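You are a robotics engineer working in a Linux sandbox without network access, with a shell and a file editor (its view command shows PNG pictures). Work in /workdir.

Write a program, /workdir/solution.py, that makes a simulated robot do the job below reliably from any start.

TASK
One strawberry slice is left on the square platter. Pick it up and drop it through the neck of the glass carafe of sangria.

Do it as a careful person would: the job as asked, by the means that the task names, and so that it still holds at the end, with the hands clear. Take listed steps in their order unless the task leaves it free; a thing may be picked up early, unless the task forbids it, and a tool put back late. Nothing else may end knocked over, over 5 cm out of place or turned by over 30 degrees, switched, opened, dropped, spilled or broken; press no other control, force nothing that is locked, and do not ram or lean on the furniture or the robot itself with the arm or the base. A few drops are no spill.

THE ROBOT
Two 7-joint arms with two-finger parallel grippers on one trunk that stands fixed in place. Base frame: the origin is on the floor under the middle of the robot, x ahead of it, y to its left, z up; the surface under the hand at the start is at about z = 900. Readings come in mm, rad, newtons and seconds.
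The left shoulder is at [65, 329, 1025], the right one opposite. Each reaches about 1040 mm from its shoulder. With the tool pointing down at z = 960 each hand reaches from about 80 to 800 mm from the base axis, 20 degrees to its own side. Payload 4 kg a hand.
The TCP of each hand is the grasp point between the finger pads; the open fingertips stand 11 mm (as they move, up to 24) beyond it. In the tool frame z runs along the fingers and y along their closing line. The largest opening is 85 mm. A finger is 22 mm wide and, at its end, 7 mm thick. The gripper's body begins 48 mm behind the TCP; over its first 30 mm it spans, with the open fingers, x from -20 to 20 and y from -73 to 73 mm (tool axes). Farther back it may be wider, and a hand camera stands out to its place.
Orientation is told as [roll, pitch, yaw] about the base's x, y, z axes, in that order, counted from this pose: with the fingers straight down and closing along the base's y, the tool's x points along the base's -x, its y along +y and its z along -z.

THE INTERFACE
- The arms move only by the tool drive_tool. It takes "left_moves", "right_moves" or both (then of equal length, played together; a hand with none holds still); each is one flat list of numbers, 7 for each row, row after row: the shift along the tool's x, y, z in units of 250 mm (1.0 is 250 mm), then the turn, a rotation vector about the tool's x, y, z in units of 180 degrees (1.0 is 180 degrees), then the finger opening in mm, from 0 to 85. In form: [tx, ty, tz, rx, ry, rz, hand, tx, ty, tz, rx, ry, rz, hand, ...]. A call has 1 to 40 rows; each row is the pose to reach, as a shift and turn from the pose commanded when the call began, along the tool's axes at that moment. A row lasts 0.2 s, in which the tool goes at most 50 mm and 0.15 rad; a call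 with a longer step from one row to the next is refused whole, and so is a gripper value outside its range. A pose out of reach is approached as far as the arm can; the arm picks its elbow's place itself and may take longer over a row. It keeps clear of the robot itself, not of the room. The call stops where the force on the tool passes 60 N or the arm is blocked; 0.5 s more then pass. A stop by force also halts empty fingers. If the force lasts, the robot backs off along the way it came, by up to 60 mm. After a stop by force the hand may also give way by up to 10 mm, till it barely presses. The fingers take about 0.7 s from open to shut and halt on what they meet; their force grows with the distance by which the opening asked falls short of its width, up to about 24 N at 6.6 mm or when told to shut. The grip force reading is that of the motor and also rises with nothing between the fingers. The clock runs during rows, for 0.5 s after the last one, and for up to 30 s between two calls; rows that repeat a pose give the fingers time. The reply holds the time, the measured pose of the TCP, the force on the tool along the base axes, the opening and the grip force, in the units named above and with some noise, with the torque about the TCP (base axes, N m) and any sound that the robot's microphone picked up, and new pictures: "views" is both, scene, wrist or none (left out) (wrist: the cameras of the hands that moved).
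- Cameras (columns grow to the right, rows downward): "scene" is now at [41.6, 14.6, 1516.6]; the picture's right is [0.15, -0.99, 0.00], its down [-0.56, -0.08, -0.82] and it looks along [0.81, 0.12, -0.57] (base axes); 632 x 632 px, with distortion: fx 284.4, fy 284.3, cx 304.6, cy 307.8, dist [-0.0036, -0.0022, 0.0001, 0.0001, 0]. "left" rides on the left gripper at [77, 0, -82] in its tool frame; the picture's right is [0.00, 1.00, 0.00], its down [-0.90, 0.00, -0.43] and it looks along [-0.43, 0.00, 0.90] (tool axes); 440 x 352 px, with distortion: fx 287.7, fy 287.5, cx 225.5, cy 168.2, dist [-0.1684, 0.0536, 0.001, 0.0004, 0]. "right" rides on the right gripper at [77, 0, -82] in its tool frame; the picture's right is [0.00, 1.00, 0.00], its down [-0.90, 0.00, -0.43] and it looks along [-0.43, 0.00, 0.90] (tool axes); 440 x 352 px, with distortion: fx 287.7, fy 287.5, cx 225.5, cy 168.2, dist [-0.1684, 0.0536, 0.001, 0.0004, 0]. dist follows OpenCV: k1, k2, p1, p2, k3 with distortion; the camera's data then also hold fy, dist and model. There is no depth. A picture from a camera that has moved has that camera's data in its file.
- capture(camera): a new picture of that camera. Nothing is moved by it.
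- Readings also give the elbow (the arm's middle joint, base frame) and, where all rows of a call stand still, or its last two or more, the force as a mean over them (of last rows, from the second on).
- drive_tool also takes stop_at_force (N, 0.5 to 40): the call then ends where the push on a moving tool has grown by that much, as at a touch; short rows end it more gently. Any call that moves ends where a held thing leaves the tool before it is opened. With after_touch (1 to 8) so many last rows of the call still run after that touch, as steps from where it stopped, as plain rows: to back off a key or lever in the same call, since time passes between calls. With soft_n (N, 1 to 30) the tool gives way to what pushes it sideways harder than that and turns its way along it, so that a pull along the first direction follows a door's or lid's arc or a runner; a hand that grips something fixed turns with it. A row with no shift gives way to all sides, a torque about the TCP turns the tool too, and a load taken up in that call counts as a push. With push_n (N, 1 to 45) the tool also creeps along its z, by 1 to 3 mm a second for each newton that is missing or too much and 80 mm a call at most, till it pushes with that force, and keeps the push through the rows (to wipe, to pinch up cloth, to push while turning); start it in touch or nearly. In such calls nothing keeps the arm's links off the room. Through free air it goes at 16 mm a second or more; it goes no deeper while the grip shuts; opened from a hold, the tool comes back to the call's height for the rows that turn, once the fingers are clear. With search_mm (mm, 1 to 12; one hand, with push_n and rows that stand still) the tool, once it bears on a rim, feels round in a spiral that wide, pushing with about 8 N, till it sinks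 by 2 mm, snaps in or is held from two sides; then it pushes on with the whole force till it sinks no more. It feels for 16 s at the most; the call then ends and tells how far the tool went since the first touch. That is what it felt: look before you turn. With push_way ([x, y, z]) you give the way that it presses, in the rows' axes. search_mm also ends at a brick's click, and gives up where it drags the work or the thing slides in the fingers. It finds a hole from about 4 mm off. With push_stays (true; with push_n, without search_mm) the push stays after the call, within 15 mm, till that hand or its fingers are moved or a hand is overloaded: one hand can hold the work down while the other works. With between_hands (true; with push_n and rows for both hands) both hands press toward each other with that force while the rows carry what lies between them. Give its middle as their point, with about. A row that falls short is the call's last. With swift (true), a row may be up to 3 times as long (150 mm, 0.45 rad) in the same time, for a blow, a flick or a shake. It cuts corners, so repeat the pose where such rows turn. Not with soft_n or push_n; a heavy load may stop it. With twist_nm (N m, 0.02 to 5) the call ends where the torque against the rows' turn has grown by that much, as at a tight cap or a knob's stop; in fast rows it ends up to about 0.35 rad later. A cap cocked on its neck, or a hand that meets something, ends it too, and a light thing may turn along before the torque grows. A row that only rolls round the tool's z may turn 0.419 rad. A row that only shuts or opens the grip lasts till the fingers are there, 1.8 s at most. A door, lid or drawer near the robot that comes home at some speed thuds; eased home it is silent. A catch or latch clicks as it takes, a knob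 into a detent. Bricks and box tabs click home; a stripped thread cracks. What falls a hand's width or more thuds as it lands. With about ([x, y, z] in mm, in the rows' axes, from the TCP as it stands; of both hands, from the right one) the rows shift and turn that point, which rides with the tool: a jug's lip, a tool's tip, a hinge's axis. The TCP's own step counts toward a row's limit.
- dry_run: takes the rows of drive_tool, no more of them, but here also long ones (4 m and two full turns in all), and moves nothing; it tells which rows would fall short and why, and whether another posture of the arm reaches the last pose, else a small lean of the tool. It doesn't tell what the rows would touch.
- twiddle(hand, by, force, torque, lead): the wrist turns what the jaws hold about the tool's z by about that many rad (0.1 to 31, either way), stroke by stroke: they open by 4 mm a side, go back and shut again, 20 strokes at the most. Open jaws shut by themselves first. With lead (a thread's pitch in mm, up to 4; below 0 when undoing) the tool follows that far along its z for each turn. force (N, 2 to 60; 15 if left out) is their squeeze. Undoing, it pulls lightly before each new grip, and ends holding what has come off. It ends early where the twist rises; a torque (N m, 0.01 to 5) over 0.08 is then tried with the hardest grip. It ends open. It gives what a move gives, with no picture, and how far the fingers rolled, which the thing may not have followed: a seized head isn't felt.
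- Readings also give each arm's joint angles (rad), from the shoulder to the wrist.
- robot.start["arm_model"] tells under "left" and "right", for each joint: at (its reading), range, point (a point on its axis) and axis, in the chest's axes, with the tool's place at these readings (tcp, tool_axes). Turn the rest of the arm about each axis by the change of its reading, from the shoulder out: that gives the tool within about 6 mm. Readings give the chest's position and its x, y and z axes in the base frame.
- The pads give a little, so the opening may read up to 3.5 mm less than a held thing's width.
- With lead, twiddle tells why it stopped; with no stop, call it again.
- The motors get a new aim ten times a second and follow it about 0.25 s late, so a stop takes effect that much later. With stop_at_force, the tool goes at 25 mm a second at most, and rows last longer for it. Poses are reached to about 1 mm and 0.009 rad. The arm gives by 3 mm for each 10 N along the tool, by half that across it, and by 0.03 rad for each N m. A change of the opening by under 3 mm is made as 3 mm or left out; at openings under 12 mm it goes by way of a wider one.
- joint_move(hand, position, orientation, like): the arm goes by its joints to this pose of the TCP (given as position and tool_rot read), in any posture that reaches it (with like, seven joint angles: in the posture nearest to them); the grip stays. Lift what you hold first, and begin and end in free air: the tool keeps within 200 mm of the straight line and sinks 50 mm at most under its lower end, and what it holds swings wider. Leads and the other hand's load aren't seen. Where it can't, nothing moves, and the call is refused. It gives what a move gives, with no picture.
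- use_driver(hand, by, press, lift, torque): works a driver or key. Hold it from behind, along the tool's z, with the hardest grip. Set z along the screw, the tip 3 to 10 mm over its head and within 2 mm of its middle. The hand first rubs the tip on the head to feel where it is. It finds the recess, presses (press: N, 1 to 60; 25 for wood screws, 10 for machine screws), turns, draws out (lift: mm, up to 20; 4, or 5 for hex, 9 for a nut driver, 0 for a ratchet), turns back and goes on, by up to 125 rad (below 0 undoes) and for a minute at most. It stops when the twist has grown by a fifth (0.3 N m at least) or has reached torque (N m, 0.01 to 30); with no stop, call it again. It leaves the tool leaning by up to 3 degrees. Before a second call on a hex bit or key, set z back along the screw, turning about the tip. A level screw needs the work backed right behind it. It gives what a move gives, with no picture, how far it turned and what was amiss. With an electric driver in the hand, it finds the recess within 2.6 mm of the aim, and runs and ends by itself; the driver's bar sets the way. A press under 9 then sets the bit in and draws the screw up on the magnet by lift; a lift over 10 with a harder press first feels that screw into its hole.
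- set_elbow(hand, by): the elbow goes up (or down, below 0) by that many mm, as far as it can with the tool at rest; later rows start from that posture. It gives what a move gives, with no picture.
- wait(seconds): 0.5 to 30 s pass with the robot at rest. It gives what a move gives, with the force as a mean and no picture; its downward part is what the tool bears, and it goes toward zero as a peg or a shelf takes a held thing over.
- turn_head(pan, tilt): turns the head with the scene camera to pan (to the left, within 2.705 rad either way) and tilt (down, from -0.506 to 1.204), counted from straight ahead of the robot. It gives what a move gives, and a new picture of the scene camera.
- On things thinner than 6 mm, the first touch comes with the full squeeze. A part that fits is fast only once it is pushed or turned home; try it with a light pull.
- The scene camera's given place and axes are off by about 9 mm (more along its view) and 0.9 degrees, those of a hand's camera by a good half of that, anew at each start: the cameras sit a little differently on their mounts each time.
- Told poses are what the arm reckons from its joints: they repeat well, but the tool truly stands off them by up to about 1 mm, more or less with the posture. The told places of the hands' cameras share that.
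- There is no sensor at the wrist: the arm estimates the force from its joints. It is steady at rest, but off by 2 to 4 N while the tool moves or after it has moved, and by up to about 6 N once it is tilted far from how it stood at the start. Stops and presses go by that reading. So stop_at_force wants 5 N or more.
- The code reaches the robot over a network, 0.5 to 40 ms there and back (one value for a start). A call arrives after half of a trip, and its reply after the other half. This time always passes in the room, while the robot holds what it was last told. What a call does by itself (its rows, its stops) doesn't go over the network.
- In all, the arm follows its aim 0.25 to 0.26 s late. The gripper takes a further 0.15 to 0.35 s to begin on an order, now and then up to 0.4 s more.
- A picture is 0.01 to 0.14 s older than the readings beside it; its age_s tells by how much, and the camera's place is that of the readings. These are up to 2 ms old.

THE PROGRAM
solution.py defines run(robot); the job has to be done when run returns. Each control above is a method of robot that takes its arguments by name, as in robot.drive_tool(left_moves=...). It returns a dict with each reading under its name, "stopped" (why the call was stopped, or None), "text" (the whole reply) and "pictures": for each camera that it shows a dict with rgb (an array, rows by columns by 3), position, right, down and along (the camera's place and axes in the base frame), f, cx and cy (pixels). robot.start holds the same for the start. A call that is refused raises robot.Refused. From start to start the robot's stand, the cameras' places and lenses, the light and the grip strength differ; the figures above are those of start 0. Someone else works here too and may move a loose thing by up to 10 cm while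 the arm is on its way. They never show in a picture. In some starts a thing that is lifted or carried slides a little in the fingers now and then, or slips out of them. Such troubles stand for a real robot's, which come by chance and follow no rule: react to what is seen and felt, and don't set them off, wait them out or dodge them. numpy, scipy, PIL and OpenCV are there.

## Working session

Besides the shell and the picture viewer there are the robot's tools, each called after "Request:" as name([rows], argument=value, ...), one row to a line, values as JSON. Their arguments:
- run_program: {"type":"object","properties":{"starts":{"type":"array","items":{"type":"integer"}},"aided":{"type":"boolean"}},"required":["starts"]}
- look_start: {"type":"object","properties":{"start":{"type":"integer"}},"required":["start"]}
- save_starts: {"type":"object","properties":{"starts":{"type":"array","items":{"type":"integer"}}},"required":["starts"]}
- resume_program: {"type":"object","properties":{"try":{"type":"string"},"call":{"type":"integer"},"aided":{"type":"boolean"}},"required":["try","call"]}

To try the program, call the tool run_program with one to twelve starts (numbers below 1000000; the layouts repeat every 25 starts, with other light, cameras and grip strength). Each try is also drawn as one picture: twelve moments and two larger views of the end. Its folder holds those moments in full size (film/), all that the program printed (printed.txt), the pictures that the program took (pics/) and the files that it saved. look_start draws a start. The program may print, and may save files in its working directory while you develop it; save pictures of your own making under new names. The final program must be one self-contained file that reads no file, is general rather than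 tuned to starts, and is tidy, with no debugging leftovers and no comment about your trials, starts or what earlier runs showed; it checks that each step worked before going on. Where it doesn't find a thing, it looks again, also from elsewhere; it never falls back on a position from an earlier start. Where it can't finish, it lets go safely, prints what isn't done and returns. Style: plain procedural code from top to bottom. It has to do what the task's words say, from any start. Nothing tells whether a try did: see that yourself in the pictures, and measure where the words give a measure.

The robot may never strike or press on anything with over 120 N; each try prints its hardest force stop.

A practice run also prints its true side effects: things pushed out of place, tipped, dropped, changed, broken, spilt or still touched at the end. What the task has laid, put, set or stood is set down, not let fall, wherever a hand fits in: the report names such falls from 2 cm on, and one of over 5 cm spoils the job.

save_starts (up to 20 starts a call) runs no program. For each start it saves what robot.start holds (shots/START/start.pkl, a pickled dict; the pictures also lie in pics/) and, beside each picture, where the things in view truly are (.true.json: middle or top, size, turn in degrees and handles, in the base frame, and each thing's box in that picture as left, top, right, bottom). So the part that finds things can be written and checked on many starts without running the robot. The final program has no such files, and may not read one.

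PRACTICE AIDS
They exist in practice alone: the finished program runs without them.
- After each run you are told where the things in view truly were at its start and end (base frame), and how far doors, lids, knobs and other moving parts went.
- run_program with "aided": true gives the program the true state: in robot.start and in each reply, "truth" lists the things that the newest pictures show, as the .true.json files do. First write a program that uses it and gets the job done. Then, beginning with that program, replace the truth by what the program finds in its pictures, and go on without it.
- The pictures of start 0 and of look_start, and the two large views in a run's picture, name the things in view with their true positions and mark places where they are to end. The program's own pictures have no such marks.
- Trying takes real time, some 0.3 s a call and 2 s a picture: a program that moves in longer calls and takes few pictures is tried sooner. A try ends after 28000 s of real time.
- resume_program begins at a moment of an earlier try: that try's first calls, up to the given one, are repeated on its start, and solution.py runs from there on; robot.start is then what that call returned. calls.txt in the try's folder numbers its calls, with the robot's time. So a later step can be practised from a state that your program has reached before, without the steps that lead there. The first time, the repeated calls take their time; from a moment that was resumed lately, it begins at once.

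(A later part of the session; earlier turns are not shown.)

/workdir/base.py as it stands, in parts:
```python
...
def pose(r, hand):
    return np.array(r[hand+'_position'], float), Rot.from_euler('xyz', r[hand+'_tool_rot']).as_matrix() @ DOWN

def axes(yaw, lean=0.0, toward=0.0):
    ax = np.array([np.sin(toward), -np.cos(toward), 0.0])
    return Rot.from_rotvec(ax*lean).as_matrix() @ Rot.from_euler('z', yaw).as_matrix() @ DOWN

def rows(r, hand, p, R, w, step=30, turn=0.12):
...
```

View /workdir/z.png

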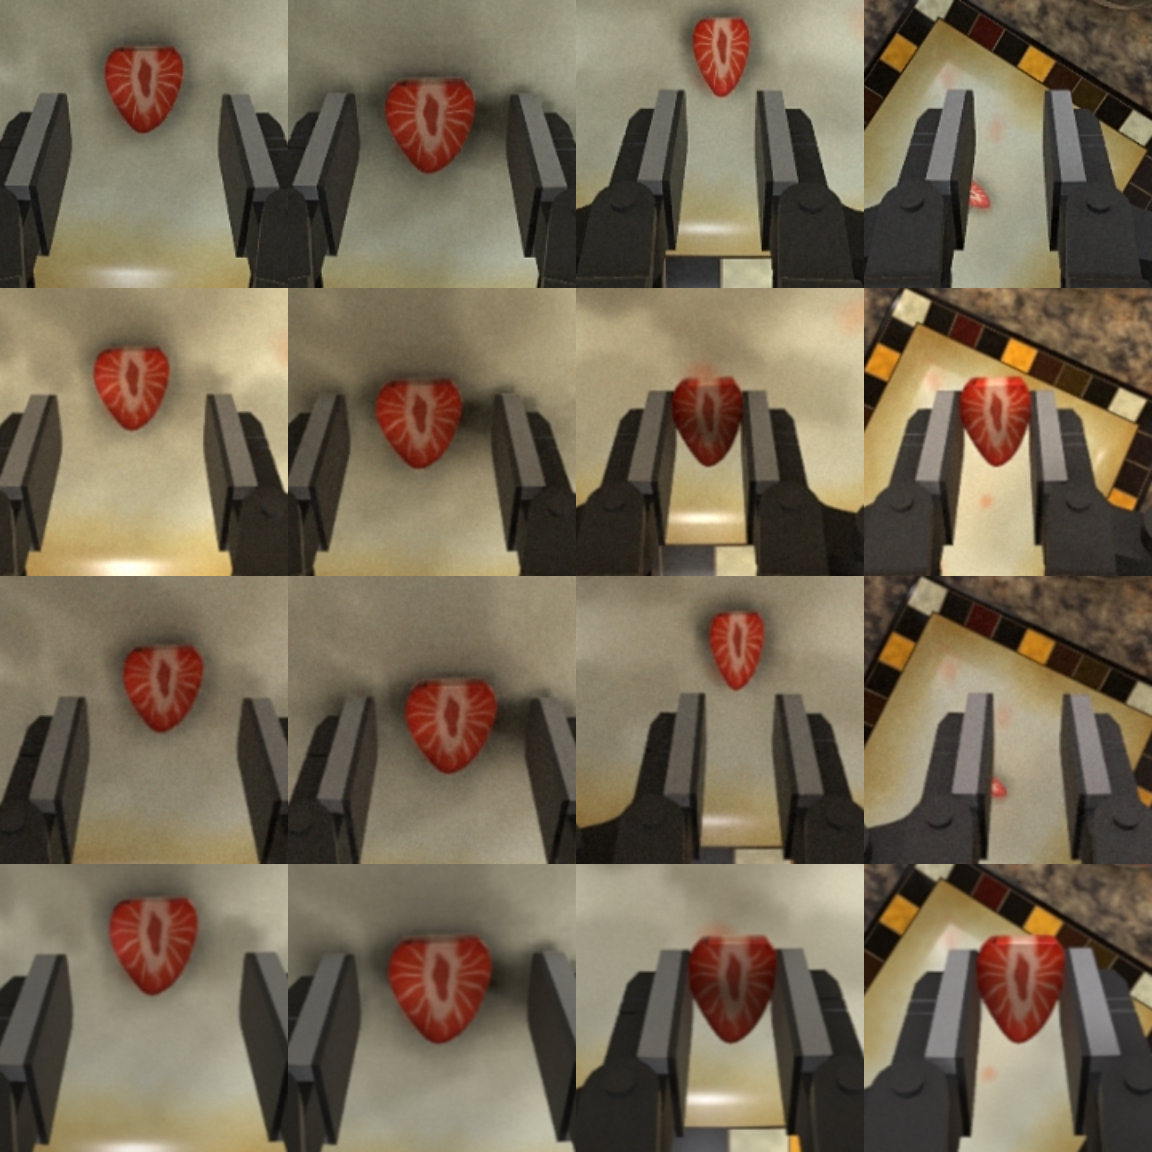

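```bash
cd /workdir; paste runs/006_start0/calls.txt runs/006_start1/calls.txt runs/006_start4/calls.txt runs/006_start3/calls.txt runs/006_start6/calls.txt| head -13; cat base.py > solution.py; cat >> solution.py <<'E'

def run(robot):
    h='right'
    for w in (26, 22.5, 19.5):
        r = robot.drive_tool(right_moves=[0,0,0,0,0,0,w])
        print(w, r['t'], r[h+'_gripper_width'], r[h+'_grasp_force'], r[h+'_ft_force'], r[h+'_position'])
        print([l for l in r['text'].split('\n') if not l.startswith(('left','right_','chest','head','t:', 'right joints'))])
        for k in range(2):
            r = robot.wait(seconds=0.5)
            print('  ', r['t'], r[h+'_gripper_width'], r[h+'_grasp_force'])
E
```

```text
1 1.2 s turn_head	1 1.2 s turn_head	1 1.1 s turn_head	1 1.1 s turn_head	1 1.1 s turn_head
2 13.8 s joint_move	2 5.0 s joint_move	2 4.9 s joint_move	2 5.5 s joint_move	2 5.4 s joint_move
3 15.2 s drive_tool	3 6.4 s drive_tool	3 6.4 s drive_tool	3 6.8 s drive_tool	3 6.8 s drive_tool
4 16.7 s drive_tool	4 7.8 s drive_tool	4 7.9 s drive_tool	4 8.2 s drive_tool	4 8.1 s drive_tool
5 17.6 s drive_tool	5 8.7 s drive_tool	5 8.9 s drive_tool	5 9.1 s drive_tool	5 9.1 s drive_tool
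6 18.4 s drive_tool	6 9.4 s drive_tool	6 9.7 s drive_tool	6 9.8 s drive_tool	6 9.8 s drive_tool
7 21.0 s drive_tool	7 12.2 s drive_tool	7 12.3 s drive_tool	7 12.6 s drive_tool	7 12.5 s drive_tool
8 21.8 s drive_tool	8 12.9 s drive_tool	8 13.0 s drive_tool	8 13.2 s drive_tool	8 13.3 s drive_tool
9 23.3 s drive_tool	9 14.4 s drive_tool	9 14.5 s drive_tool	9 14.8 s drive_tool	9 14.8 s drive_tool
10 24.4 s drive_tool	10 15.5 s drive_tool	10 16.1 s drive_tool	10 15.9 s drive_tool	10 15.9 s drive_tool
11 26.4 s drive_tool	11 17.9 s drive_tool	11 17.8 s drive_tool	11 17.4 s drive_tool	11 17.4 s drive_tool
12 27.8 s drive_tool	12 19.2 s drive_tool	12 19.1 s drive_tool	12 18.7 s drive_tool	12 18.8 s drive_tool
13 30.3 s drive_tool	13 22.1 s drive_tool	13 21.8 s drive_tool	13 21.2 s drive_tool	13 21.3 s drive_tool
```

Request:
resume_program(try="runs/006_start4", call=8)

```text
start 4: the program ran to its end; ended at 22 s after 9 calls; force stops 0; side effects: strawberry slice is still touched; picture: runs/007_start4/film.png
truly, at the start (base frame, mm): strawberry slice middle [420.0, -52.0, 911.0], turned -90.0 degrees; sangria carafe middle [660.0, -50.0, 1009.0], turned -90.0 degrees; red wine bottle middle [604.0, 270.0, 1049.0], turned -102.0 degrees; brandy cap middle [725.0, -324.0, 1126.0], turned -137.0 degrees; square platter middle [420.0, -50.0, 914.0], turned -90.0 degrees; wooden spoon middle [552.0, 550.0, 908.0], turned 92.0 degrees; brandy bottle middle [725.0, -324.0, 1017.0], turned -137.0 degrees; apple wedge middle [700.0, 510.0, 911.0], turned 0.0 degrees; orange slice middle [664.0, 567.0, 909.0], turned 75.0 degrees; garnish dish middle [700.0, 550.0, 916.0], turned -90.0 degrees
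truly, at the end (base frame, mm): strawberry slice middle [420.0, -52.0, 911.0], turned -91.0 degrees; sangria carafe middle [660.0, -50.0, 1009.0], turned -90.0 degrees; square platter middle [420.0, -50.0, 914.0], turned -90.0 degrees; serving drawer middle [476.0, 15.0, 761.0], slid to 0.0 (shut 0.0, open 400.0); red wine bottle middle [604.0, 270.0, 1049.0], turned -102.0 degrees; wooden spoon middle [552.0, 550.0, 908.0], turned 92.0 degrees; brandy bottle middle [725.0, -324.0, 1017.0], turned -137.0 degrees; apple wedge middle [700.0, 510.0, 911.0], turned 0.0 degrees; orange slice middle [664.0, 567.0, 909.0], turned 75.0 degrees; garnish dish middle [700.0, 550.0, 916.0], turned -90.0 degrees
truly, parts that move: serving drawer slides from 0 (shut) to 400 (open) mm: 0 at the start, 0 to 0 on the way, 0 at the end
26 14.1 26.0 0.1 [0.3, 0.1, 0.3] [420.4, -52.4, 932.2]
[]
   15.1 26.0 0.0
   16.1 26.0 0.1
22.5 17.3 23.1 0.3 [0.2, 0.1, 0.3] [420.4, -52.4, 932.1]
[]
   18.3 23.1 0.2
   19.3 23.1 0.6
19.5 20.4 19.1 5.6 [0.4, 0.0, 0.8] [420.4, -52.4, 932.3]
[]
   21.4 19.1 5.3
   22.4 19.1 5.9
```

```bash
cd /workdir; cat base.py > solution.py; cat >> solution.py <<'E'

def run(robot):
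    h='right'
    t=robot.start['t']
    for w, n, pre in [(22,1,27),(21.5,1,27),(21,1,27),(21,3,27),(21,1,42),(21,3,24),(20.5,1,27),(20.5,3,27),(20,1,27),(20,3,27),(19.5,1,27),(19,1,27),(19,3,27),(18.5,1,27),(18,1,27),(17.5,1,27),(21,1,27)]:
        out=[]
        for k in range(3):
            r = robot.drive_tool(right_moves=[0,0,0,0,0,0,pre]); t=r['t']
            r = robot.drive_tool(right_moves=[0,0,0,0,0,0,w]*n); a=(r['t']-t, r[h+'_gripper_width'], r[h+'_grasp_force'])
            r = robot.drive_tool(right_moves=[0,0,0,0,0,0,w]*2)
            out.append('%.1f %.1f %.1f>%.1f %.1f'%(*a, r[h+'_gripper_width'], r[h+'_grasp_force']))
        print(w,n,pre,' | '.join(out))
E
```

```text
(no output)
```

Request:
resume_program(try="runs/006_start4", call=8)

```text
start 4: the program ran to its end; ended at 177 s after 153 calls; force stops 0; side effects: strawberry slice broken; picture: runs/008_start4/film.png
truly, at the start (base frame, mm): strawberry slice middle [420.0, -52.0, 911.0], turned -90.0 degrees; sangria carafe middle [660.0, -50.0, 1009.0], turned -90.0 degrees; red wine bottle middle [604.0, 270.0, 1049.0], turned -102.0 degrees; brandy cap middle [725.0, -324.0, 1126.0], turned -137.0 degrees; square platter middle [420.0, -50.0, 914.0], turned -90.0 degrees; wooden spoon middle [552.0, 550.0, 908.0], turned 92.0 degrees; brandy bottle middle [725.0, -324.0, 1017.0], turned -137.0 degrees; apple wedge middle [700.0, 510.0, 911.0], turned 0.0 degrees; orange slice middle [664.0, 567.0, 909.0], turned 75.0 degrees; garnish dish middle [700.0, 550.0, 916.0], turned -90.0 degrees
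truly, at the end (base frame, mm): strawberry slice middle [420.0, -54.0, 911.0], turned -87.0 degrees; sangria carafe middle [660.0, -50.0, 1009.0], turned -90.0 degrees; square platter middle [420.0, -50.0, 914.0], turned -90.0 degrees; serving drawer middle [476.0, 15.0, 761.0], slid to 0.0 (shut 0.0, open 400.0); red wine bottle middle [604.0, 270.0, 1049.0], turned -102.0 degrees; wooden spoon middle [552.0, 550.0, 908.0], turned 92.0 degrees; brandy bottle middle [725.0, -324.0, 1017.0], turned -137.0 degrees; apple wedge middle [700.0, 510.0, 911.0], turned 0.0 degrees; orange slice middle [664.0, 567.0, 909.0], turned 75.0 degrees; garnish dish middle [700.0, 550.0, 916.0], turned -90.0 degrees
truly, parts that move: serving drawer slides from 0 (shut) to 400 (open) mm: 0 at the start, 0 to 0 on the way, 0 at the end
22 1 27 1.3 22.4 0.7>22.4 0.2 | 0.9 22.4 0.3>22.4 0.7 | 1.1 22.4 0.3>22.4 0.9
21.5 1 27 1.1 22.0 1.2>22.0 0.7 | 1.1 20.9 1.8>20.9 2.0 | 1.1 21.6 0.8>22.0 1.2
21 1 27 1.1 21.1 1.5>21.1 1.2 | 1.3 20.5 2.8>20.5 3.2 | 0.9 20.0 3.6>20.0 2.8
21 3 27 1.5 21.1 1.3>21.1 2.0 | 1.7 20.5 2.0>20.5 2.9 | 1.5 20.5 2.5>20.5 2.0
21 1 42 1.3 20.5 2.3>20.5 3.0 | 1.1 20.0 3.4>20.5 3.0 | 1.3 20.5 2.8>20.5 2.6
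21 3 24 1.1 20.5 2.4>20.5 2.4 | 1.1 20.5 2.4>20.5 2.8 | 1.1 20.0 3.1>20.5 3.2
20.5 1 27 0.9 20.0 3.3>20.5 2.9 | 1.3 20.5 2.9>20.5 3.1 | 1.3 20.5 2.2>20.5 2.6
20.5 3 27 1.5 20.9 1.6>20.9 2.3 | 1.3 20.5 2.0>20.5 2.5 | 1.5 20.9 2.0>20.9 1.6
20 1 27 0.9 20.5 2.4>20.5 2.9 | 1.4 20.0 3.1>20.0 2.9 | 0.9 20.5 2.0>20.9 2.2
20 3 27 1.9 20.5 0.1>20.5 0.0 | 1.5 20.5 0.1>20.5 0.1 | 1.3 20.5 0.0>20.5 0.2
19.5 1 27 0.9 19.6 0.1>19.6 0.1 | 1.1 19.6 0.0>19.6 0.1 | 1.1 19.6 0.0>19.6 0.1
19 1 27 1.5 19.6 0.0>19.6 0.0 | 1.1 19.6 0.0>19.6 0.1 | 1.1 19.6 0.1>19.6 0.0
19 3 27 1.5 19.6 0.0>19.6 0.1 | 1.5 19.6 0.1>19.6 0.1 | 1.5 19.6 0.0>19.6 0.0
18.5 1 27 1.1 18.7 0.8>18.7 0.3 | 0.9 18.7 0.3>18.7 0.4 | 0.9 18.7 0.6>18.7 0.1
18 1 27 0.9 18.0 0.8>18.5 0.6 | 1.3 18.5 0.9>18.5 0.5 | 1.1 18.5 0.4>18.5 0.4
17.5 1 27 1.1 16.7 3.1>16.7 2.9 | 1.1 17.6 1.1>18.0 1.3 | 1.2 16.7 2.8>16.7 2.9
21 1 27 1.1 21.1 0.0>21.1 0.2 | 1.1 21.1 0.0>21.1 0.1 | 0.9 21.1 0.1>21.1 0.1
```

Request:
resume_program(try="runs/006_start1", call=8)

```text
start 1: the program ran to its end; ended at 179 s after 153 calls; force stops 0; side effects: strawberry slice broken; picture: runs/009_start1/film.png
truly, at the start (base frame, mm): strawberry slice middle [420.0, -52.0, 911.0], turned -90.0 degrees; sangria carafe middle [660.0, -50.0, 1009.0], turned -90.0 degrees; red wine bottle middle [604.0, 270.0, 1049.0], turned -102.0 degrees; brandy cap middle [725.0, -324.0, 1126.0], turned -137.0 degrees; square platter middle [420.0, -50.0, 914.0], turned -90.0 degrees; wooden spoon middle [552.0, 550.0, 908.0], turned 92.0 degrees; brandy bottle middle [725.0, -324.0, 1017.0], turned -137.0 degrees; apple wedge middle [700.0, 510.0, 911.0], turned 0.0 degrees; orange slice middle [664.0, 567.0, 909.0], turned 75.0 degrees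; garnish dish middle [700.0, 550.0, 916.0], turned -90.0 degrees
truly, at the end (base frame, mm): strawberry slice middle [420.0, -52.0, 911.0], turned -89.0 degrees; sangria carafe middle [660.0, -50.0, 1009.0], turned -90.0 degrees; square platter middle [420.0, -50.0, 914.0], turned -90.0 degrees; serving drawer middle [476.0, 15.0, 761.0], slid to 0.0 (shut 0.0, open 400.0); red wine bottle middle [604.0, 270.0, 1049.0], turned -102.0 degrees; wooden spoon middle [552.0, 550.0, 908.0], turned 92.0 degrees; brandy bottle middle [725.0, -324.0, 1017.0], turned -137.0 degrees; apple wedge middle [700.0, 510.0, 911.0], turned 0.0 degrees; orange slice middle [664.0, 567.0, 909.0], turned 75.0 degrees; garnish dish middle [700.0, 550.0, 916.0], turned -90.0 degrees
truly, parts that move: serving drawer slides from 0 (shut) to 400 (open) mm: 0 at the start, 0 to 0 on the way, 0 at the end
22 1 27 0.9 22.8 0.6>22.8 0.7 | 1.1 22.0 1.4>22.0 0.9 | 1.1 22.4 0.5>22.4 0.6
21.5 1 27 1.1 22.0 0.8>22.0 0.9 | 1.9 21.6 0.1>21.6 0.0 | 1.1 21.6 0.0>21.6 0.1
21 1 27 1.1 21.2 1.1>20.8 0.4 | 1.1 21.2 0.2>21.2 0.2 | 1.1 21.2 0.1>21.2 0.1
21 3 27 1.5 21.2 0.0>21.2 0.1 | 1.6 21.2 0.0>21.2 0.0 | 1.5 21.2 0.2>21.2 0.1
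21 1 42 1.3 21.2 0.0>21.2 0.0 | 1.2 21.2 0.1>21.2 0.1 | 1.1 21.2 0.1>21.2 0.1
21 3 24 1.1 21.2 0.0>21.2 0.1 | 1.1 21.2 0.0>21.2 0.0 | 1.1 21.2 0.0>21.2 0.0
20.5 1 27 0.9 20.4 0.2>20.4 0.7 | 0.9 20.8 0.4>20.8 0.7 | 1.1 21.2 0.2>21.2 0.2
20.5 3 27 1.5 21.2 0.5>21.2 0.1 | 1.5 20.4 0.5>20.4 0.4 | 1.3 20.8 0.2>20.8 0.3
20 1 27 1.2 20.0 1.4>20.0 0.6 | 1.1 20.4 0.7>20.4 0.8 | 1.1 20.8 0.4>20.8 0.4
20 3 27 1.4 20.0 1.0>20.0 1.2 | 1.5 20.4 0.4>20.4 0.9 | 1.6 20.4 0.1>20.4 0.1
19.5 1 27 1.1 19.6 0.8>19.6 0.4 | 1.2 20.0 0.8>20.0 0.2 | 1.1 20.0 0.4>20.0 0.4
19 1 27 1.9 19.6 0.0>19.6 0.0 | 1.1 19.6 0.0>19.6 0.1 | 1.0 19.6 0.1>19.6 0.1
19 3 27 1.5 19.6 0.0>19.6 0.0 | 1.5 19.6 0.2>19.6 0.0 | 1.6 19.6 0.1>19.6 0.0
18.5 1 27 1.1 18.8 0.5>18.8 0.7 | 1.1 19.2 0.5>19.2 0.1 | 1.1 19.2 0.4>19.2 0.3
18 1 27 1.1 18.4 0.3>18.4 0.6 | 1.1 18.8 0.7>18.8 0.4 | 1.2 18.0 1.0>18.0 0.4
17.5 1 27 1.1 16.8 13.0>26.8 0.1 | 1.1 17.6 0.0>17.6 0.0 | 1.2 17.6 0.1>17.6 0.2
21 1 27 1.1 20.8 0.0>20.8 0.0 | 1.1 20.8 0.0>20.8 0.0 | 1.2 20.8 0.1>20.8 0.0
```

Request:
resume_program(try="runs/006_start0", call=8)

```text
start 0: the program ran to its end; ended at 184 s after 153 calls; force stops 0; side effects: strawberry slice broken; picture: runs/010_start0/film.png
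truly, at the start (base frame, mm): strawberry slice middle [420.0, 48.0, 911.0], turned -90.0 degrees; sangria carafe middle [660.0, 50.0, 1009.0], turned -90.0 degrees; red wine bottle middle [604.0, 370.0, 1049.0], turned -102.0 degrees; square platter middle [420.0, 50.0, 914.0], turned -90.0 degrees; brandy cap middle [725.0, -224.0, 1126.0], turned -137.0 degrees; brandy bottle middle [725.0, -224.0, 1017.0], turned -137.0 degrees; wooden spoon middle [552.0, 650.0, 908.0], turned 92.0 degrees; serving drawer middle [476.0, 115.0, 761.0], slid to 0.0 (shut 0.0, open 400.0)
truly, at the end (base frame, mm): strawberry slice middle [420.0, 47.0, 911.0], turned -89.0 degrees; sangria carafe middle [660.0, 50.0, 1009.0], turned -90.0 degrees; square platter middle [420.0, 50.0, 914.0], turned -90.0 degrees; serving drawer middle [476.0, 115.0, 761.0], slid to 0.0 (shut 0.0, open 400.0); red wine bottle middle [604.0, 370.0, 1049.0], turned -102.0 degrees; brandy bottle middle [725.0, -224.0, 1017.0], turned -137.0 degrees; wooden spoon middle [552.0, 650.0, 908.0], turned 92.0 degrees
truly, parts that move: serving drawer slides from 0 (shut) to 400 (open) mm: 0 at the start, 0 to 0 on the way, 0 at the end
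22 1 27 0.9 22.4 0.4>22.4 0.5 | 0.9 22.8 0.1>22.8 0.3 | 1.1 22.0 0.4>22.0 0.9
21.5 1 27 1.2 21.7 0.7>21.7 0.6 | 1.2 22.0 0.6>22.0 0.7 | 1.1 19.6 17.4>22.0 0.1
21 1 27 0.9 21.3 0.6>21.3 0.1 | 1.1 21.3 0.0>21.3 0.0 | 0.9 21.3 0.1>21.3 0.0
21 3 27 1.4 21.3 0.0>21.3 0.1 | 1.5 21.3 0.1>21.3 0.0 | 1.3 21.3 0.1>21.3 0.1
21 1 42 1.1 21.3 0.0>21.3 0.0 | 1.1 21.3 0.0>21.3 0.0 | 1.2 21.3 0.2>21.3 0.0
21 3 24 1.1 21.3 0.1>21.3 0.0 | 1.1 21.3 0.1>21.3 0.1 | 1.1 21.3 0.2>21.3 0.0
20.5 1 27 1.2 20.3 1.2>20.3 0.2 | 1.1 20.7 0.6>20.7 0.3 | 1.1 21.3 0.7>21.3 0.6
20.5 3 27 1.5 21.3 0.9>21.3 0.4 | 1.3 20.3 0.5>20.3 0.2 | 1.6 20.7 0.8>20.7 0.3
20 1 27 0.9 19.9 0.4>19.9 0.9 | 1.1 19.2 3.4>19.2 2.2 | 1.1 20.3 0.6>20.3 0.4
20 3 27 1.6 20.3 0.0>20.3 0.0 | 1.5 20.3 0.1>20.3 0.1 | 1.6 20.3 0.1>20.3 0.1
19.5 1 27 1.1 19.6 0.3>19.6 0.9 | 1.1 19.9 0.8>19.9 0.2 | 1.1 20.3 0.4>20.3 0.1
19 1 27 1.0 16.0 17.3>19.2 0.0 | 0.9 19.2 0.1>19.2 0.0 | 1.2 19.2 0.0>19.2 0.1
19 3 27 1.5 19.2 0.1>19.2 0.1 | 1.5 19.2 0.0>19.2 0.0 | 1.5 19.2 0.1>19.2 0.0
18.5 1 27 1.2 18.8 0.2>18.8 1.1 | 1.1 18.8 0.3>18.8 0.0 | 1.1 19.2 0.4>19.2 0.2
18 1 27 1.1 18.4 0.8>18.4 0.3 | 1.1 18.4 0.5>18.8 0.0 | 1.0 18.1 1.0>18.1 0.9
17.5 1 27 1.1 17.3 2.5>17.3 2.0 | 1.1 16.0 17.4>21.3 0.0 | 1.1 17.7 1.2>17.7 0.7
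21 1 27 1.1 21.7 0.0>21.7 0.1 | 0.9 21.7 0.1>21.7 0.1 | 1.2 21.7 0.0>21.7 0.1
```

```bash
cd /workdir; cat base.py > solution.py; cat >> solution.py <<'E'
import time
def run(robot):
    h='right'
    r = robot.dry_run(right_moves=[0,0,0,0,0,0,42]); print(list(r.keys()), r['text'][:200])
    r = robot.capture(camera='right'); print(list(r.keys()))
    t0=time.time()
    for w in (21, 21):
        r = robot.drive_tool(right_moves=[0,0,0,0,0,0,70]); t=r['t']
        r = robot.drive_tool(right_moves=[0,0,-0.001,0,0,0,w])
        out=[]
        for k in range(14):
            out.append('%.2f %s %s'%(r.get('t',0)-t, r.get(h+'_gripper_width'), r.get(h+'_grasp_force')))
            time.sleep(0.01)
            r = robot.capture(camera='left')
        print(w,' | '.join(out))
    print(time.time()-t0)
E
```

```text
(no output)
```

Request:
resume_program(try="runs/006_start0", call=8)

```text
start 0: the program ran to its end; ended at 29 s after 34 calls; force stops 0; side effects: strawberry slice is still touched; picture: runs/011_start0/film.png
truly, at the start (base frame, mm): strawberry slice middle [420.0, 48.0, 911.0], turned -90.0 degrees; sangria carafe middle [660.0, 50.0, 1009.0], turned -90.0 degrees; red wine bottle middle [604.0, 370.0, 1049.0], turned -102.0 degrees; square platter middle [420.0, 50.0, 914.0], turned -90.0 degrees; brandy cap middle [725.0, -224.0, 1126.0], turned -137.0 degrees; brandy bottle middle [725.0, -224.0, 1017.0], turned -137.0 degrees; wooden spoon middle [552.0, 650.0, 908.0], turned 92.0 degrees; serving drawer middle [476.0, 115.0, 761.0], slid to 0.0 (shut 0.0, open 400.0)
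truly, at the end (base frame, mm): strawberry slice middle [420.0, 48.0, 911.0], turned -90.0 degrees; sangria carafe middle [660.0, 50.0, 1009.0], turned -90.0 degrees; square platter middle [420.0, 50.0, 914.0], turned -90.0 degrees; serving drawer middle [476.0, 115.0, 761.0], slid to 0.0 (shut 0.0, open 400.0); red wine bottle middle [604.0, 370.0, 1049.0], turned -102.0 degrees; brandy bottle middle [725.0, -224.0, 1017.0], turned -137.0 degrees; wooden spoon middle [552.0, 650.0, 908.0], turned 92.0 degrees
truly, parts that move: serving drawer slides from 0 (shut) to 400 (open) mm: 0 at the start, 0 to 0 on the way, 0 at the end
['stopped', 'text', 'every row is in reach', 'pictures'] every row is in reach
['stopped', 'text', 'taken', 'pictures']
21 1.70 20.7 1.8 | -23.00 None None | -23.00 None None | -23.00 None None | -23.00 None None | -23.00 None None | -23.00 None None | -23.00 None None | -23.00 None None | -23.00 None None | -23.00 None None | -23.00 None None | -23.00 None None | -23.00 None None
21 1.60 21.7 1.2 | -26.80 None None | -26.80 None None | -26.80 None None | -26.80 None None | -26.80 None None | -26.80 None None | -26.80 None None | -26.80 None None | -26.80 None None | -26.80 None None | -26.80 None None | -26.80 None None | -26.80 None None
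23.69797706604004
```

```bash
cd /workdir; cat > approach.py <<'E'

import json
def quiet(robot, r, p, R, w, step=30, **kw):
    return robot.drive_tool(right_moves=rows(r, 'right', p, R, w, step), **kw)
def approach(robot):
    T = {t['name']: t for t in robot.start['truth']}
    s = np.array(T['strawberry slice']['centre'])
    r = robot.start; h='right'
    q = r[h+'_joint angles']
    like = [-2.2,-.5,-.4,1.4,-.2,1.5,0.6] if q[0]+q[2] < 0 else [1.1,.5,2.3,1.4,-.3,1.5,0.6]
    R = axes(-np.pi/2)
    r = robot.joint_move(hand=h, position=[s[0], s[1]-40, 1130], orientation=[0,0,-np.pi/2], like=like)
    r = quiet(robot, r, [s[0], s[1]+2, 940], R, 42)
    r = quiet(robot, r, [s[0], s[1]+2, 922], R, 42, step=2, stop_at_force=6)
    return quiet(robot, r, pose(r, h)[0]+[0,0,2.5], R, 42)
E
cat base.py approach.py > solution.py; cat >> solution.py <<'E'

def run(robot):
    h='right'; r=approach(robot); log=[]
    for w,n in ((23,4),(22.6,10),(22.3,24),(22,30),(21.7,30),(21.3,20),(21,20)):
        for k in range(n):
            pre = w+4 if k%2 else 42
            r = robot.drive_tool(right_moves=[0,0,0,0,0,0,pre]); t=r['t']; w0=r[h+'_gripper_width']
            r = robot.drive_tool(right_moves=[0,0,0,0,0,0,w])
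            log.append((w,pre,w0,round(r['t']-t,2),r[h+'_gripper_width'],r[h+'_grasp_force']))
            json.dump(log,open('log.json','w'))
            if r['t']-t>1.85 or r[h+'_grasp_force']>7:
                print('event',log[-1],k); return
E
```

```text
(no output)
```

Request:
run_program(starts=[0,1,4,6], aided=true)

```text
start 0: the program ran to its end; ended at 136 s after 106 calls; force stops 0; side effects: none; picture: runs/012_start0/film.png
truly, at the start (base frame, mm): strawberry slice middle [420.0, 48.0, 911.0], turned -90.0 degrees; sangria carafe middle [660.0, 50.0, 1009.0], turned -90.0 degrees; red wine bottle middle [604.0, 370.0, 1049.0], turned -102.0 degrees; square platter middle [420.0, 50.0, 914.0], turned -90.0 degrees; brandy cap middle [725.0, -224.0, 1126.0], turned -137.0 degrees; brandy bottle middle [725.0, -224.0, 1017.0], turned -137.0 degrees; wooden spoon middle [552.0, 650.0, 908.0], turned 92.0 degrees; serving drawer middle [476.0, 115.0, 761.0], slid to 0.0 (shut 0.0, open 400.0)
truly, at the end (base frame, mm): strawberry slice middle [420.0, 48.0, 911.0], turned -90.0 degrees; sangria carafe middle [660.0, 50.0, 1009.0], turned -90.0 degrees; square platter middle [420.0, 50.0, 914.0], turned -90.0 degrees; serving drawer middle [476.0, 115.0, 761.0], slid to 0.0 (shut 0.0, open 400.0); red wine bottle middle [604.0, 370.0, 1049.0], turned -102.0 degrees; brandy bottle middle [725.0, -224.0, 1017.0], turned -137.0 degrees; wooden spoon middle [552.0, 650.0, 908.0], turned 92.0 degrees
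truly, parts that move: serving drawer slides from 0 (shut) to 400 (open) mm: 0 at the start, 0 to 0 on the way, 0 at the end
event (22, 42, 42.4, 2.0, 22.0, 0.1) 12

start 1: the program ran to its end; ended at 113 s after 92 calls; force stops 0; side effects: none; picture: runs/012_start1/film.png
truly, at the start (base frame, mm): strawberry slice middle [420.0, -52.0, 911.0], turned -90.0 degrees; sangria carafe middle [660.0, -50.0, 1009.0], turned -90.0 degrees; red wine bottle middle [604.0, 270.0, 1049.0], turned -102.0 degrees; brandy cap middle [725.0, -324.0, 1126.0], turned -137.0 degrees; square platter middle [420.0, -50.0, 914.0], turned -90.0 degrees; wooden spoon middle [552.0, 550.0, 908.0], turned 92.0 degrees; brandy bottle middle [725.0, -324.0, 1017.0], turned -137.0 degrees; apple wedge middle [700.0, 510.0, 911.0], turned 0.0 degrees; orange slice middle [664.0, 567.0, 909.0], turned 75.0 degrees; garnish dish middle [700.0, 550.0, 916.0], turned -90.0 degrees
truly, at the end (base frame, mm): strawberry slice middle [421.0, -52.0, 911.0], turned -90.0 degrees; sangria carafe middle [660.0, -50.0, 1009.0], turned -90.0 degrees; square platter middle [420.0, -50.0, 914.0], turned -90.0 degrees; serving drawer middle [476.0, 15.0, 761.0], slid to 0.0 (shut 0.0, open 400.0); red wine bottle middle [604.0, 270.0, 1049.0], turned -102.0 degrees; wooden spoon middle [552.0, 550.0, 908.0], turned 92.0 degrees; brandy bottle middle [725.0, -324.0, 1017.0], turned -137.0 degrees; apple wedge middle [700.0, 510.0, 911.0], turned 0.0 degrees; orange slice middle [664.0, 567.0, 909.0], turned 75.0 degrees; garnish dish middle [700.0, 550.0, 916.0], turned -90.0 degrees
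truly, parts that move: serving drawer slides from 0 (shut) to 400 (open) mm: 0 at the start, 0 to 0 on the way, 0 at the end
event (22, 26, 26.4, 1.9, 22.0, 0.1) 5

start 4: the program ran to its end; ended at 326 s after 280 calls; force stops 0; side effects: none; picture: runs/012_start4/film.png
truly, at the start (base frame, mm): strawberry slice middle [420.0, -52.0, 911.0], turned -90.0 degrees; sangria carafe middle [660.0, -50.0, 1009.0], turned -90.0 degrees; red wine bottle middle [604.0, 270.0, 1049.0], turned -102.0 degrees; brandy cap middle [725.0, -324.0, 1126.0], turned -137.0 degrees; square platter middle [420.0, -50.0, 914.0], turned -90.0 degrees; wooden spoon middle [552.0, 550.0, 908.0], turned 92.0 degrees; brandy bottle middle [725.0, -324.0, 1017.0], turned -137.0 degrees; apple wedge middle [700.0, 510.0, 911.0], turned 0.0 degrees; orange slice middle [664.0, 567.0, 909.0], turned 75.0 degrees; garnish dish middle [700.0, 550.0, 916.0], turned -90.0 degrees
truly, at the end (base frame, mm): strawberry slice middle [419.0, -54.0, 911.0], turned -86.0 degrees; sangria carafe middle [660.0, -50.0, 1009.0], turned -90.0 degrees; square platter middle [420.0, -50.0, 914.0], turned -90.0 degrees; serving drawer middle [476.0, 15.0, 761.0], slid to 0.0 (shut 0.0, open 400.0); red wine bottle middle [604.0, 270.0, 1049.0], turned -102.0 degrees; wooden spoon middle [552.0, 550.0, 908.0], turned 92.0 degrees; brandy bottle middle [725.0, -324.0, 1017.0], turned -137.0 degrees; apple wedge middle [700.0, 510.0, 911.0], turned 0.0 degrees; orange slice middle [664.0, 567.0, 909.0], turned 75.0 degrees; garnish dish middle [700.0, 550.0, 916.0], turned -90.0 degrees
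truly, parts that move: serving drawer slides from 0 (shut) to 400 (open) mm: 0 at the start, 0 to 0 on the way, 0 at the end

start 6: the program ran to its end; ended at 328 s after 280 calls; force stops 0; side effects: strawberry slice broken; picture: runs/012_start6/film.png
truly, at the start (base frame, mm): strawberry slice middle [420.0, 48.0, 911.0], turned -90.0 degrees; sangria carafe middle [660.0, 50.0, 1009.0], turned -90.0 degrees; red wine bottle middle [604.0, 370.0, 1049.0], turned -102.0 degrees; square platter middle [420.0, 50.0, 914.0], turned -90.0 degrees; brandy cap middle [725.0, -224.0, 1126.0], turned -137.0 degrees; brandy bottle middle [725.0, -224.0, 1017.0], turned -137.0 degrees; wooden spoon middle [552.0, 650.0, 908.0], turned 92.0 degrees; serving drawer middle [476.0, 115.0, 761.0], slid to 0.0 (shut 0.0, open 400.0)
truly, at the end (base frame, mm): strawberry slice middle [420.0, 46.0, 911.0], turned -87.0 degrees; sangria carafe middle [660.0, 50.0, 1009.0], turned -90.0 degrees; square platter middle [420.0, 50.0, 914.0], turned -90.0 degrees; serving drawer middle [476.0, 115.0, 761.0], slid to 0.0 (shut 0.0, open 400.0); red wine bottle middle [604.0, 370.0, 1049.0], turned -102.0 degrees; brandy bottle middle [725.0, -224.0, 1017.0], turned -137.0 degrees; wooden spoon middle [552.0, 650.0, 908.0], turned 92.0 degrees
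truly, parts that move: serving drawer slides from 0 (shut) to 400 (open) mm: 0 at the start, 0 to 0 on the way, 0 at the end
```

```bash
cd /workdir; cat > gs.py <<'E'
import json,glob,sys,numpy as np
for d in sorted(glob.glob(f'runs/{sys.argv[1]}_*')):
    L=np.array(json.load(open(d+'/log.json'))); print(d)
    for w in sorted(set(L[:,0]),reverse=True):
      for far in (0,1):
        M=L[(L[:,0]==w)&((L[:,1]>40)==far)]
        if len(M): print(' ',w,'far ' if far else 'near',len(M),'dur %.1f-%.1f'%(M[:,3].min(),M[:,3].max()),'w',{float(k):int(v) for k,v in zip(*np.unique(M[:,4],return_counts=True))},'F %.1f %.2f %.1f'%(M[:,5].min(),M[:,5].mean(),M[:,5].max()))
E
python3 gs.py 012
```

```text
runs/012_start0
  23.0 near 2 dur 0.9-0.9 w {23.2: 2} F 0.0 0.05 0.1
  23.0 far  2 dur 1.2-1.3 w {23.2: 2} F 0.0 0.05 0.1
  22.6 near 5 dur 0.9-1.2 w {22.4: 1, 22.8: 2, 23.2: 2} F 0.3 0.44 0.5
  22.6 far  5 dur 1.1-1.2 w {22.4: 1, 22.8: 1, 23.2: 3} F 0.1 0.24 0.4
  22.3 near 12 dur 0.9-1.3 w {22.4: 6, 22.8: 6} F 0.1 0.63 1.2
  22.3 far  12 dur 1.1-1.3 w {22.4: 6, 22.8: 6} F 0.1 0.51 1.0
  22.0 near 6 dur 0.9-1.2 w {22.0: 1, 22.4: 3, 22.8: 2} F 0.1 0.47 1.0
  22.0 far  7 dur 1.1-2.0 w {22.0: 3, 22.4: 3, 22.8: 1} F 0.1 0.54 1.0
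runs/012_start1
  23.0 near 2 dur 0.9-1.2 w {23.2: 2} F 0.1 0.10 0.1
  23.0 far  2 dur 1.1-1.3 w {23.2: 2} F 0.1 0.10 0.1
  22.6 near 5 dur 0.9-1.3 w {22.4: 1, 22.8: 2, 23.2: 2} F 0.0 0.32 0.8
  22.6 far  5 dur 1.1-1.3 w {22.8: 2, 23.2: 3} F 0.0 0.30 0.7
  22.3 near 12 dur 0.9-1.3 w {22.4: 1, 22.8: 5, 23.2: 6} F 0.0 0.56 1.0
  22.3 far  12 dur 1.1-1.4 w {22.4: 6, 22.8: 6} F 0.0 0.42 1.0
  22.0 near 3 dur 1.0-1.9 w {22.0: 1, 22.4: 2} F 0.1 0.53 1.0
  22.0 far  3 dur 1.1-1.1 w {22.4: 2, 22.8: 1} F 0.5 0.60 0.8
runs/012_start4
  23.0 near 2 dur 0.9-0.9 w {23.1: 2} F 0.0 0.05 0.1
  23.0 far  2 dur 1.1-1.1 w {23.1: 2} F 0.1 0.20 0.3
  22.6 near 5 dur 1.1-1.2 w {22.4: 2, 22.9: 1, 23.1: 2} F 0.2 0.46 0.6
  22.6 far  5 dur 1.1-1.3 w {22.4: 1, 22.9: 2, 23.1: 2} F 0.1 0.38 0.9
  22.3 near 12 dur 0.9-1.2 w {22.0: 1, 22.4: 5, 22.9: 6} F 0.1 0.57 1.0
  22.3 far  12 dur 1.1-1.3 w {22.0: 2, 22.4: 5, 22.9: 5} F 0.1 0.34 0.8
  22.0 near 15 dur 0.9-1.2 w {22.0: 4, 22.4: 6, 22.9: 5} F 0.1 0.55 1.0
  22.0 far  15 dur 1.1-1.5 w {22.0: 5, 22.4: 9, 22.9: 1} F 0.1 0.60 1.4
  21.7 near 15 dur 0.9-1.2 w {20.5: 2, 21.6: 1, 22.0: 11, 22.4: 1} F 0.0 0.63 2.4
  21.7 far  15 dur 1.0-1.8 w {20.5: 1, 20.9: 1, 21.6: 3, 22.0: 10} F 0.0 0.58 2.4
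  21.3 near 10 dur 1.2-1.3 w {21.1: 10} F 0.0 0.03 0.1
  21.3 far  10 dur 1.1-1.3 w {21.1: 10} F 0.0 0.06 0.2
  21.0 near 10 dur 0.9-1.1 w {21.1: 10} F 0.0 0.06 0.1
  21.0 far  10 dur 1.1-1.5 w {21.1: 10} F 0.0 0.04 0.1
runs/012_start6
  23.0 near 2 dur 0.9-1.2 w {23.2: 2} F 0.0 0.45 0.9
  23.0 far  2 dur 1.2-1.2 w {22.8: 1, 23.2: 1} F 0.1 0.30 0.5
  22.6 near 5 dur 0.9-1.3 w {22.4: 1, 22.8: 1, 23.2: 3} F 0.1 0.48 0.7
  22.6 far  5 dur 1.1-1.3 w {22.4: 1, 22.8: 2, 23.2: 2} F 0.1 0.32 0.6
  22.3 near 12 dur 0.9-1.3 w {22.0: 1, 22.4: 5, 22.8: 5, 23.2: 1} F 0.0 0.38 0.8
  22.3 far  12 dur 1.1-1.3 w {22.0: 2, 22.4: 6, 22.8: 4} F 0.0 0.39 1.0
  22.0 near 15 dur 0.9-1.3 w {22.0: 5, 22.4: 5, 22.8: 5} F 0.2 0.54 0.9
  22.0 far  15 dur 1.1-1.4 w {22.0: 5, 22.4: 10} F 0.3 0.63 1.2
  21.7 near 15 dur 0.9-1.8 w {22.0: 15} F 0.0 0.03 0.1
  21.7 far  15 dur 1.1-1.2 w {22.0: 15} F 0.0 0.11 1.2
  21.3 near 10 dur 1.2-1.3 w {21.1: 10} F 0.0 0.09 0.2
  21.3 far  10 dur 1.1-1.3 w {20.9: 1, 21.1: 9} F 0.0 0.06 0.1
  21.0 near 10 dur 0.9-1.2 w {21.1: 10} F 0.0 0.05 0.1
  21.0 far  10 dur 1.1-1.3 w {21.1: 10} F 0.1 0.11 0.2
```

```bash
cd /workdir; python3 - <<'E'
import json,glob,numpy as np
A=np.vstack([np.array(json.load(open(f))) for f in glob.glob('runs/012_*/log.json')])
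A=A[A[:,0]>=22]
for w in np.unique(A[:,4]): M=A[A[:,4]==w]; print(w,len(M),M[:,5].mean().round(2),M[:,5].std().round(2))
E
cat base.py approach.py > solution.py; cat >> solution.py <<'E'

def run(robot):
    h='right'; r=approach(robot); log=[]
    p,R=pose(r,h)
    for w in (23,22.8,22.6,22.6,22.6,22.4,22.4,22.4):
        r = robot.drive_tool(right_moves=[0,0,0,0,0,0,30])
        r = robot.drive_tool(right_moves=[0,0,0,0,0,0,w]); w1=r[h+'_gripper_width']
        F=[robot.wait(seconds=0.5)[h+'_grasp_force'] for k in range(3)]
        r = quiet(robot, r, p+[0,0,15], R, w, step=5)
        r = quiet(robot, r, p+[0,40,25], R, w, step=45)
        r = quiet(robot, r, p+[0,0,15], R, w, step=45, views='wrist')
        s=[(x['centre'],x['tilt']) for x in r['truth'] if x['name']=='strawberry slice'][0]
        print(w,w1,F,r[h+'_gripper_width'],r[h+'_grasp_force'],np.round(s[0]-pose(r,h)[0]),s[1])
        r = quiet(robot, r, p, R, w, step=5)
    for w,n in ((21,30),(20.6,20)):
        for k in range(n):
            pre = 42
            r = robot.drive_tool(right_moves=[0,0,0,0,0,0,pre]); t=r['t']; w0=r[h+'_gripper_width']
            r = robot.drive_tool(right_moves=[0,0,0,0,0,0,w])
            log.append((w,pre,w0,round(r['t']-t,2),r[h+'_gripper_width'],r[h+'_grasp_force']))
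            json.dump(log,open('log.json','w'))
            if r['t']-t>1.75 or r[h+'_grasp_force']>7 or r[h+'_grasp_force']<0.3:
                print('event',log[-1],k); return
E
```

```text
22.0 30 0.65 0.32
22.4 88 0.53 0.26
22.8 52 0.43 0.27
22.9 20 0.4 0.26
23.1 8 0.32 0.29
23.2 33 0.27 0.27
```

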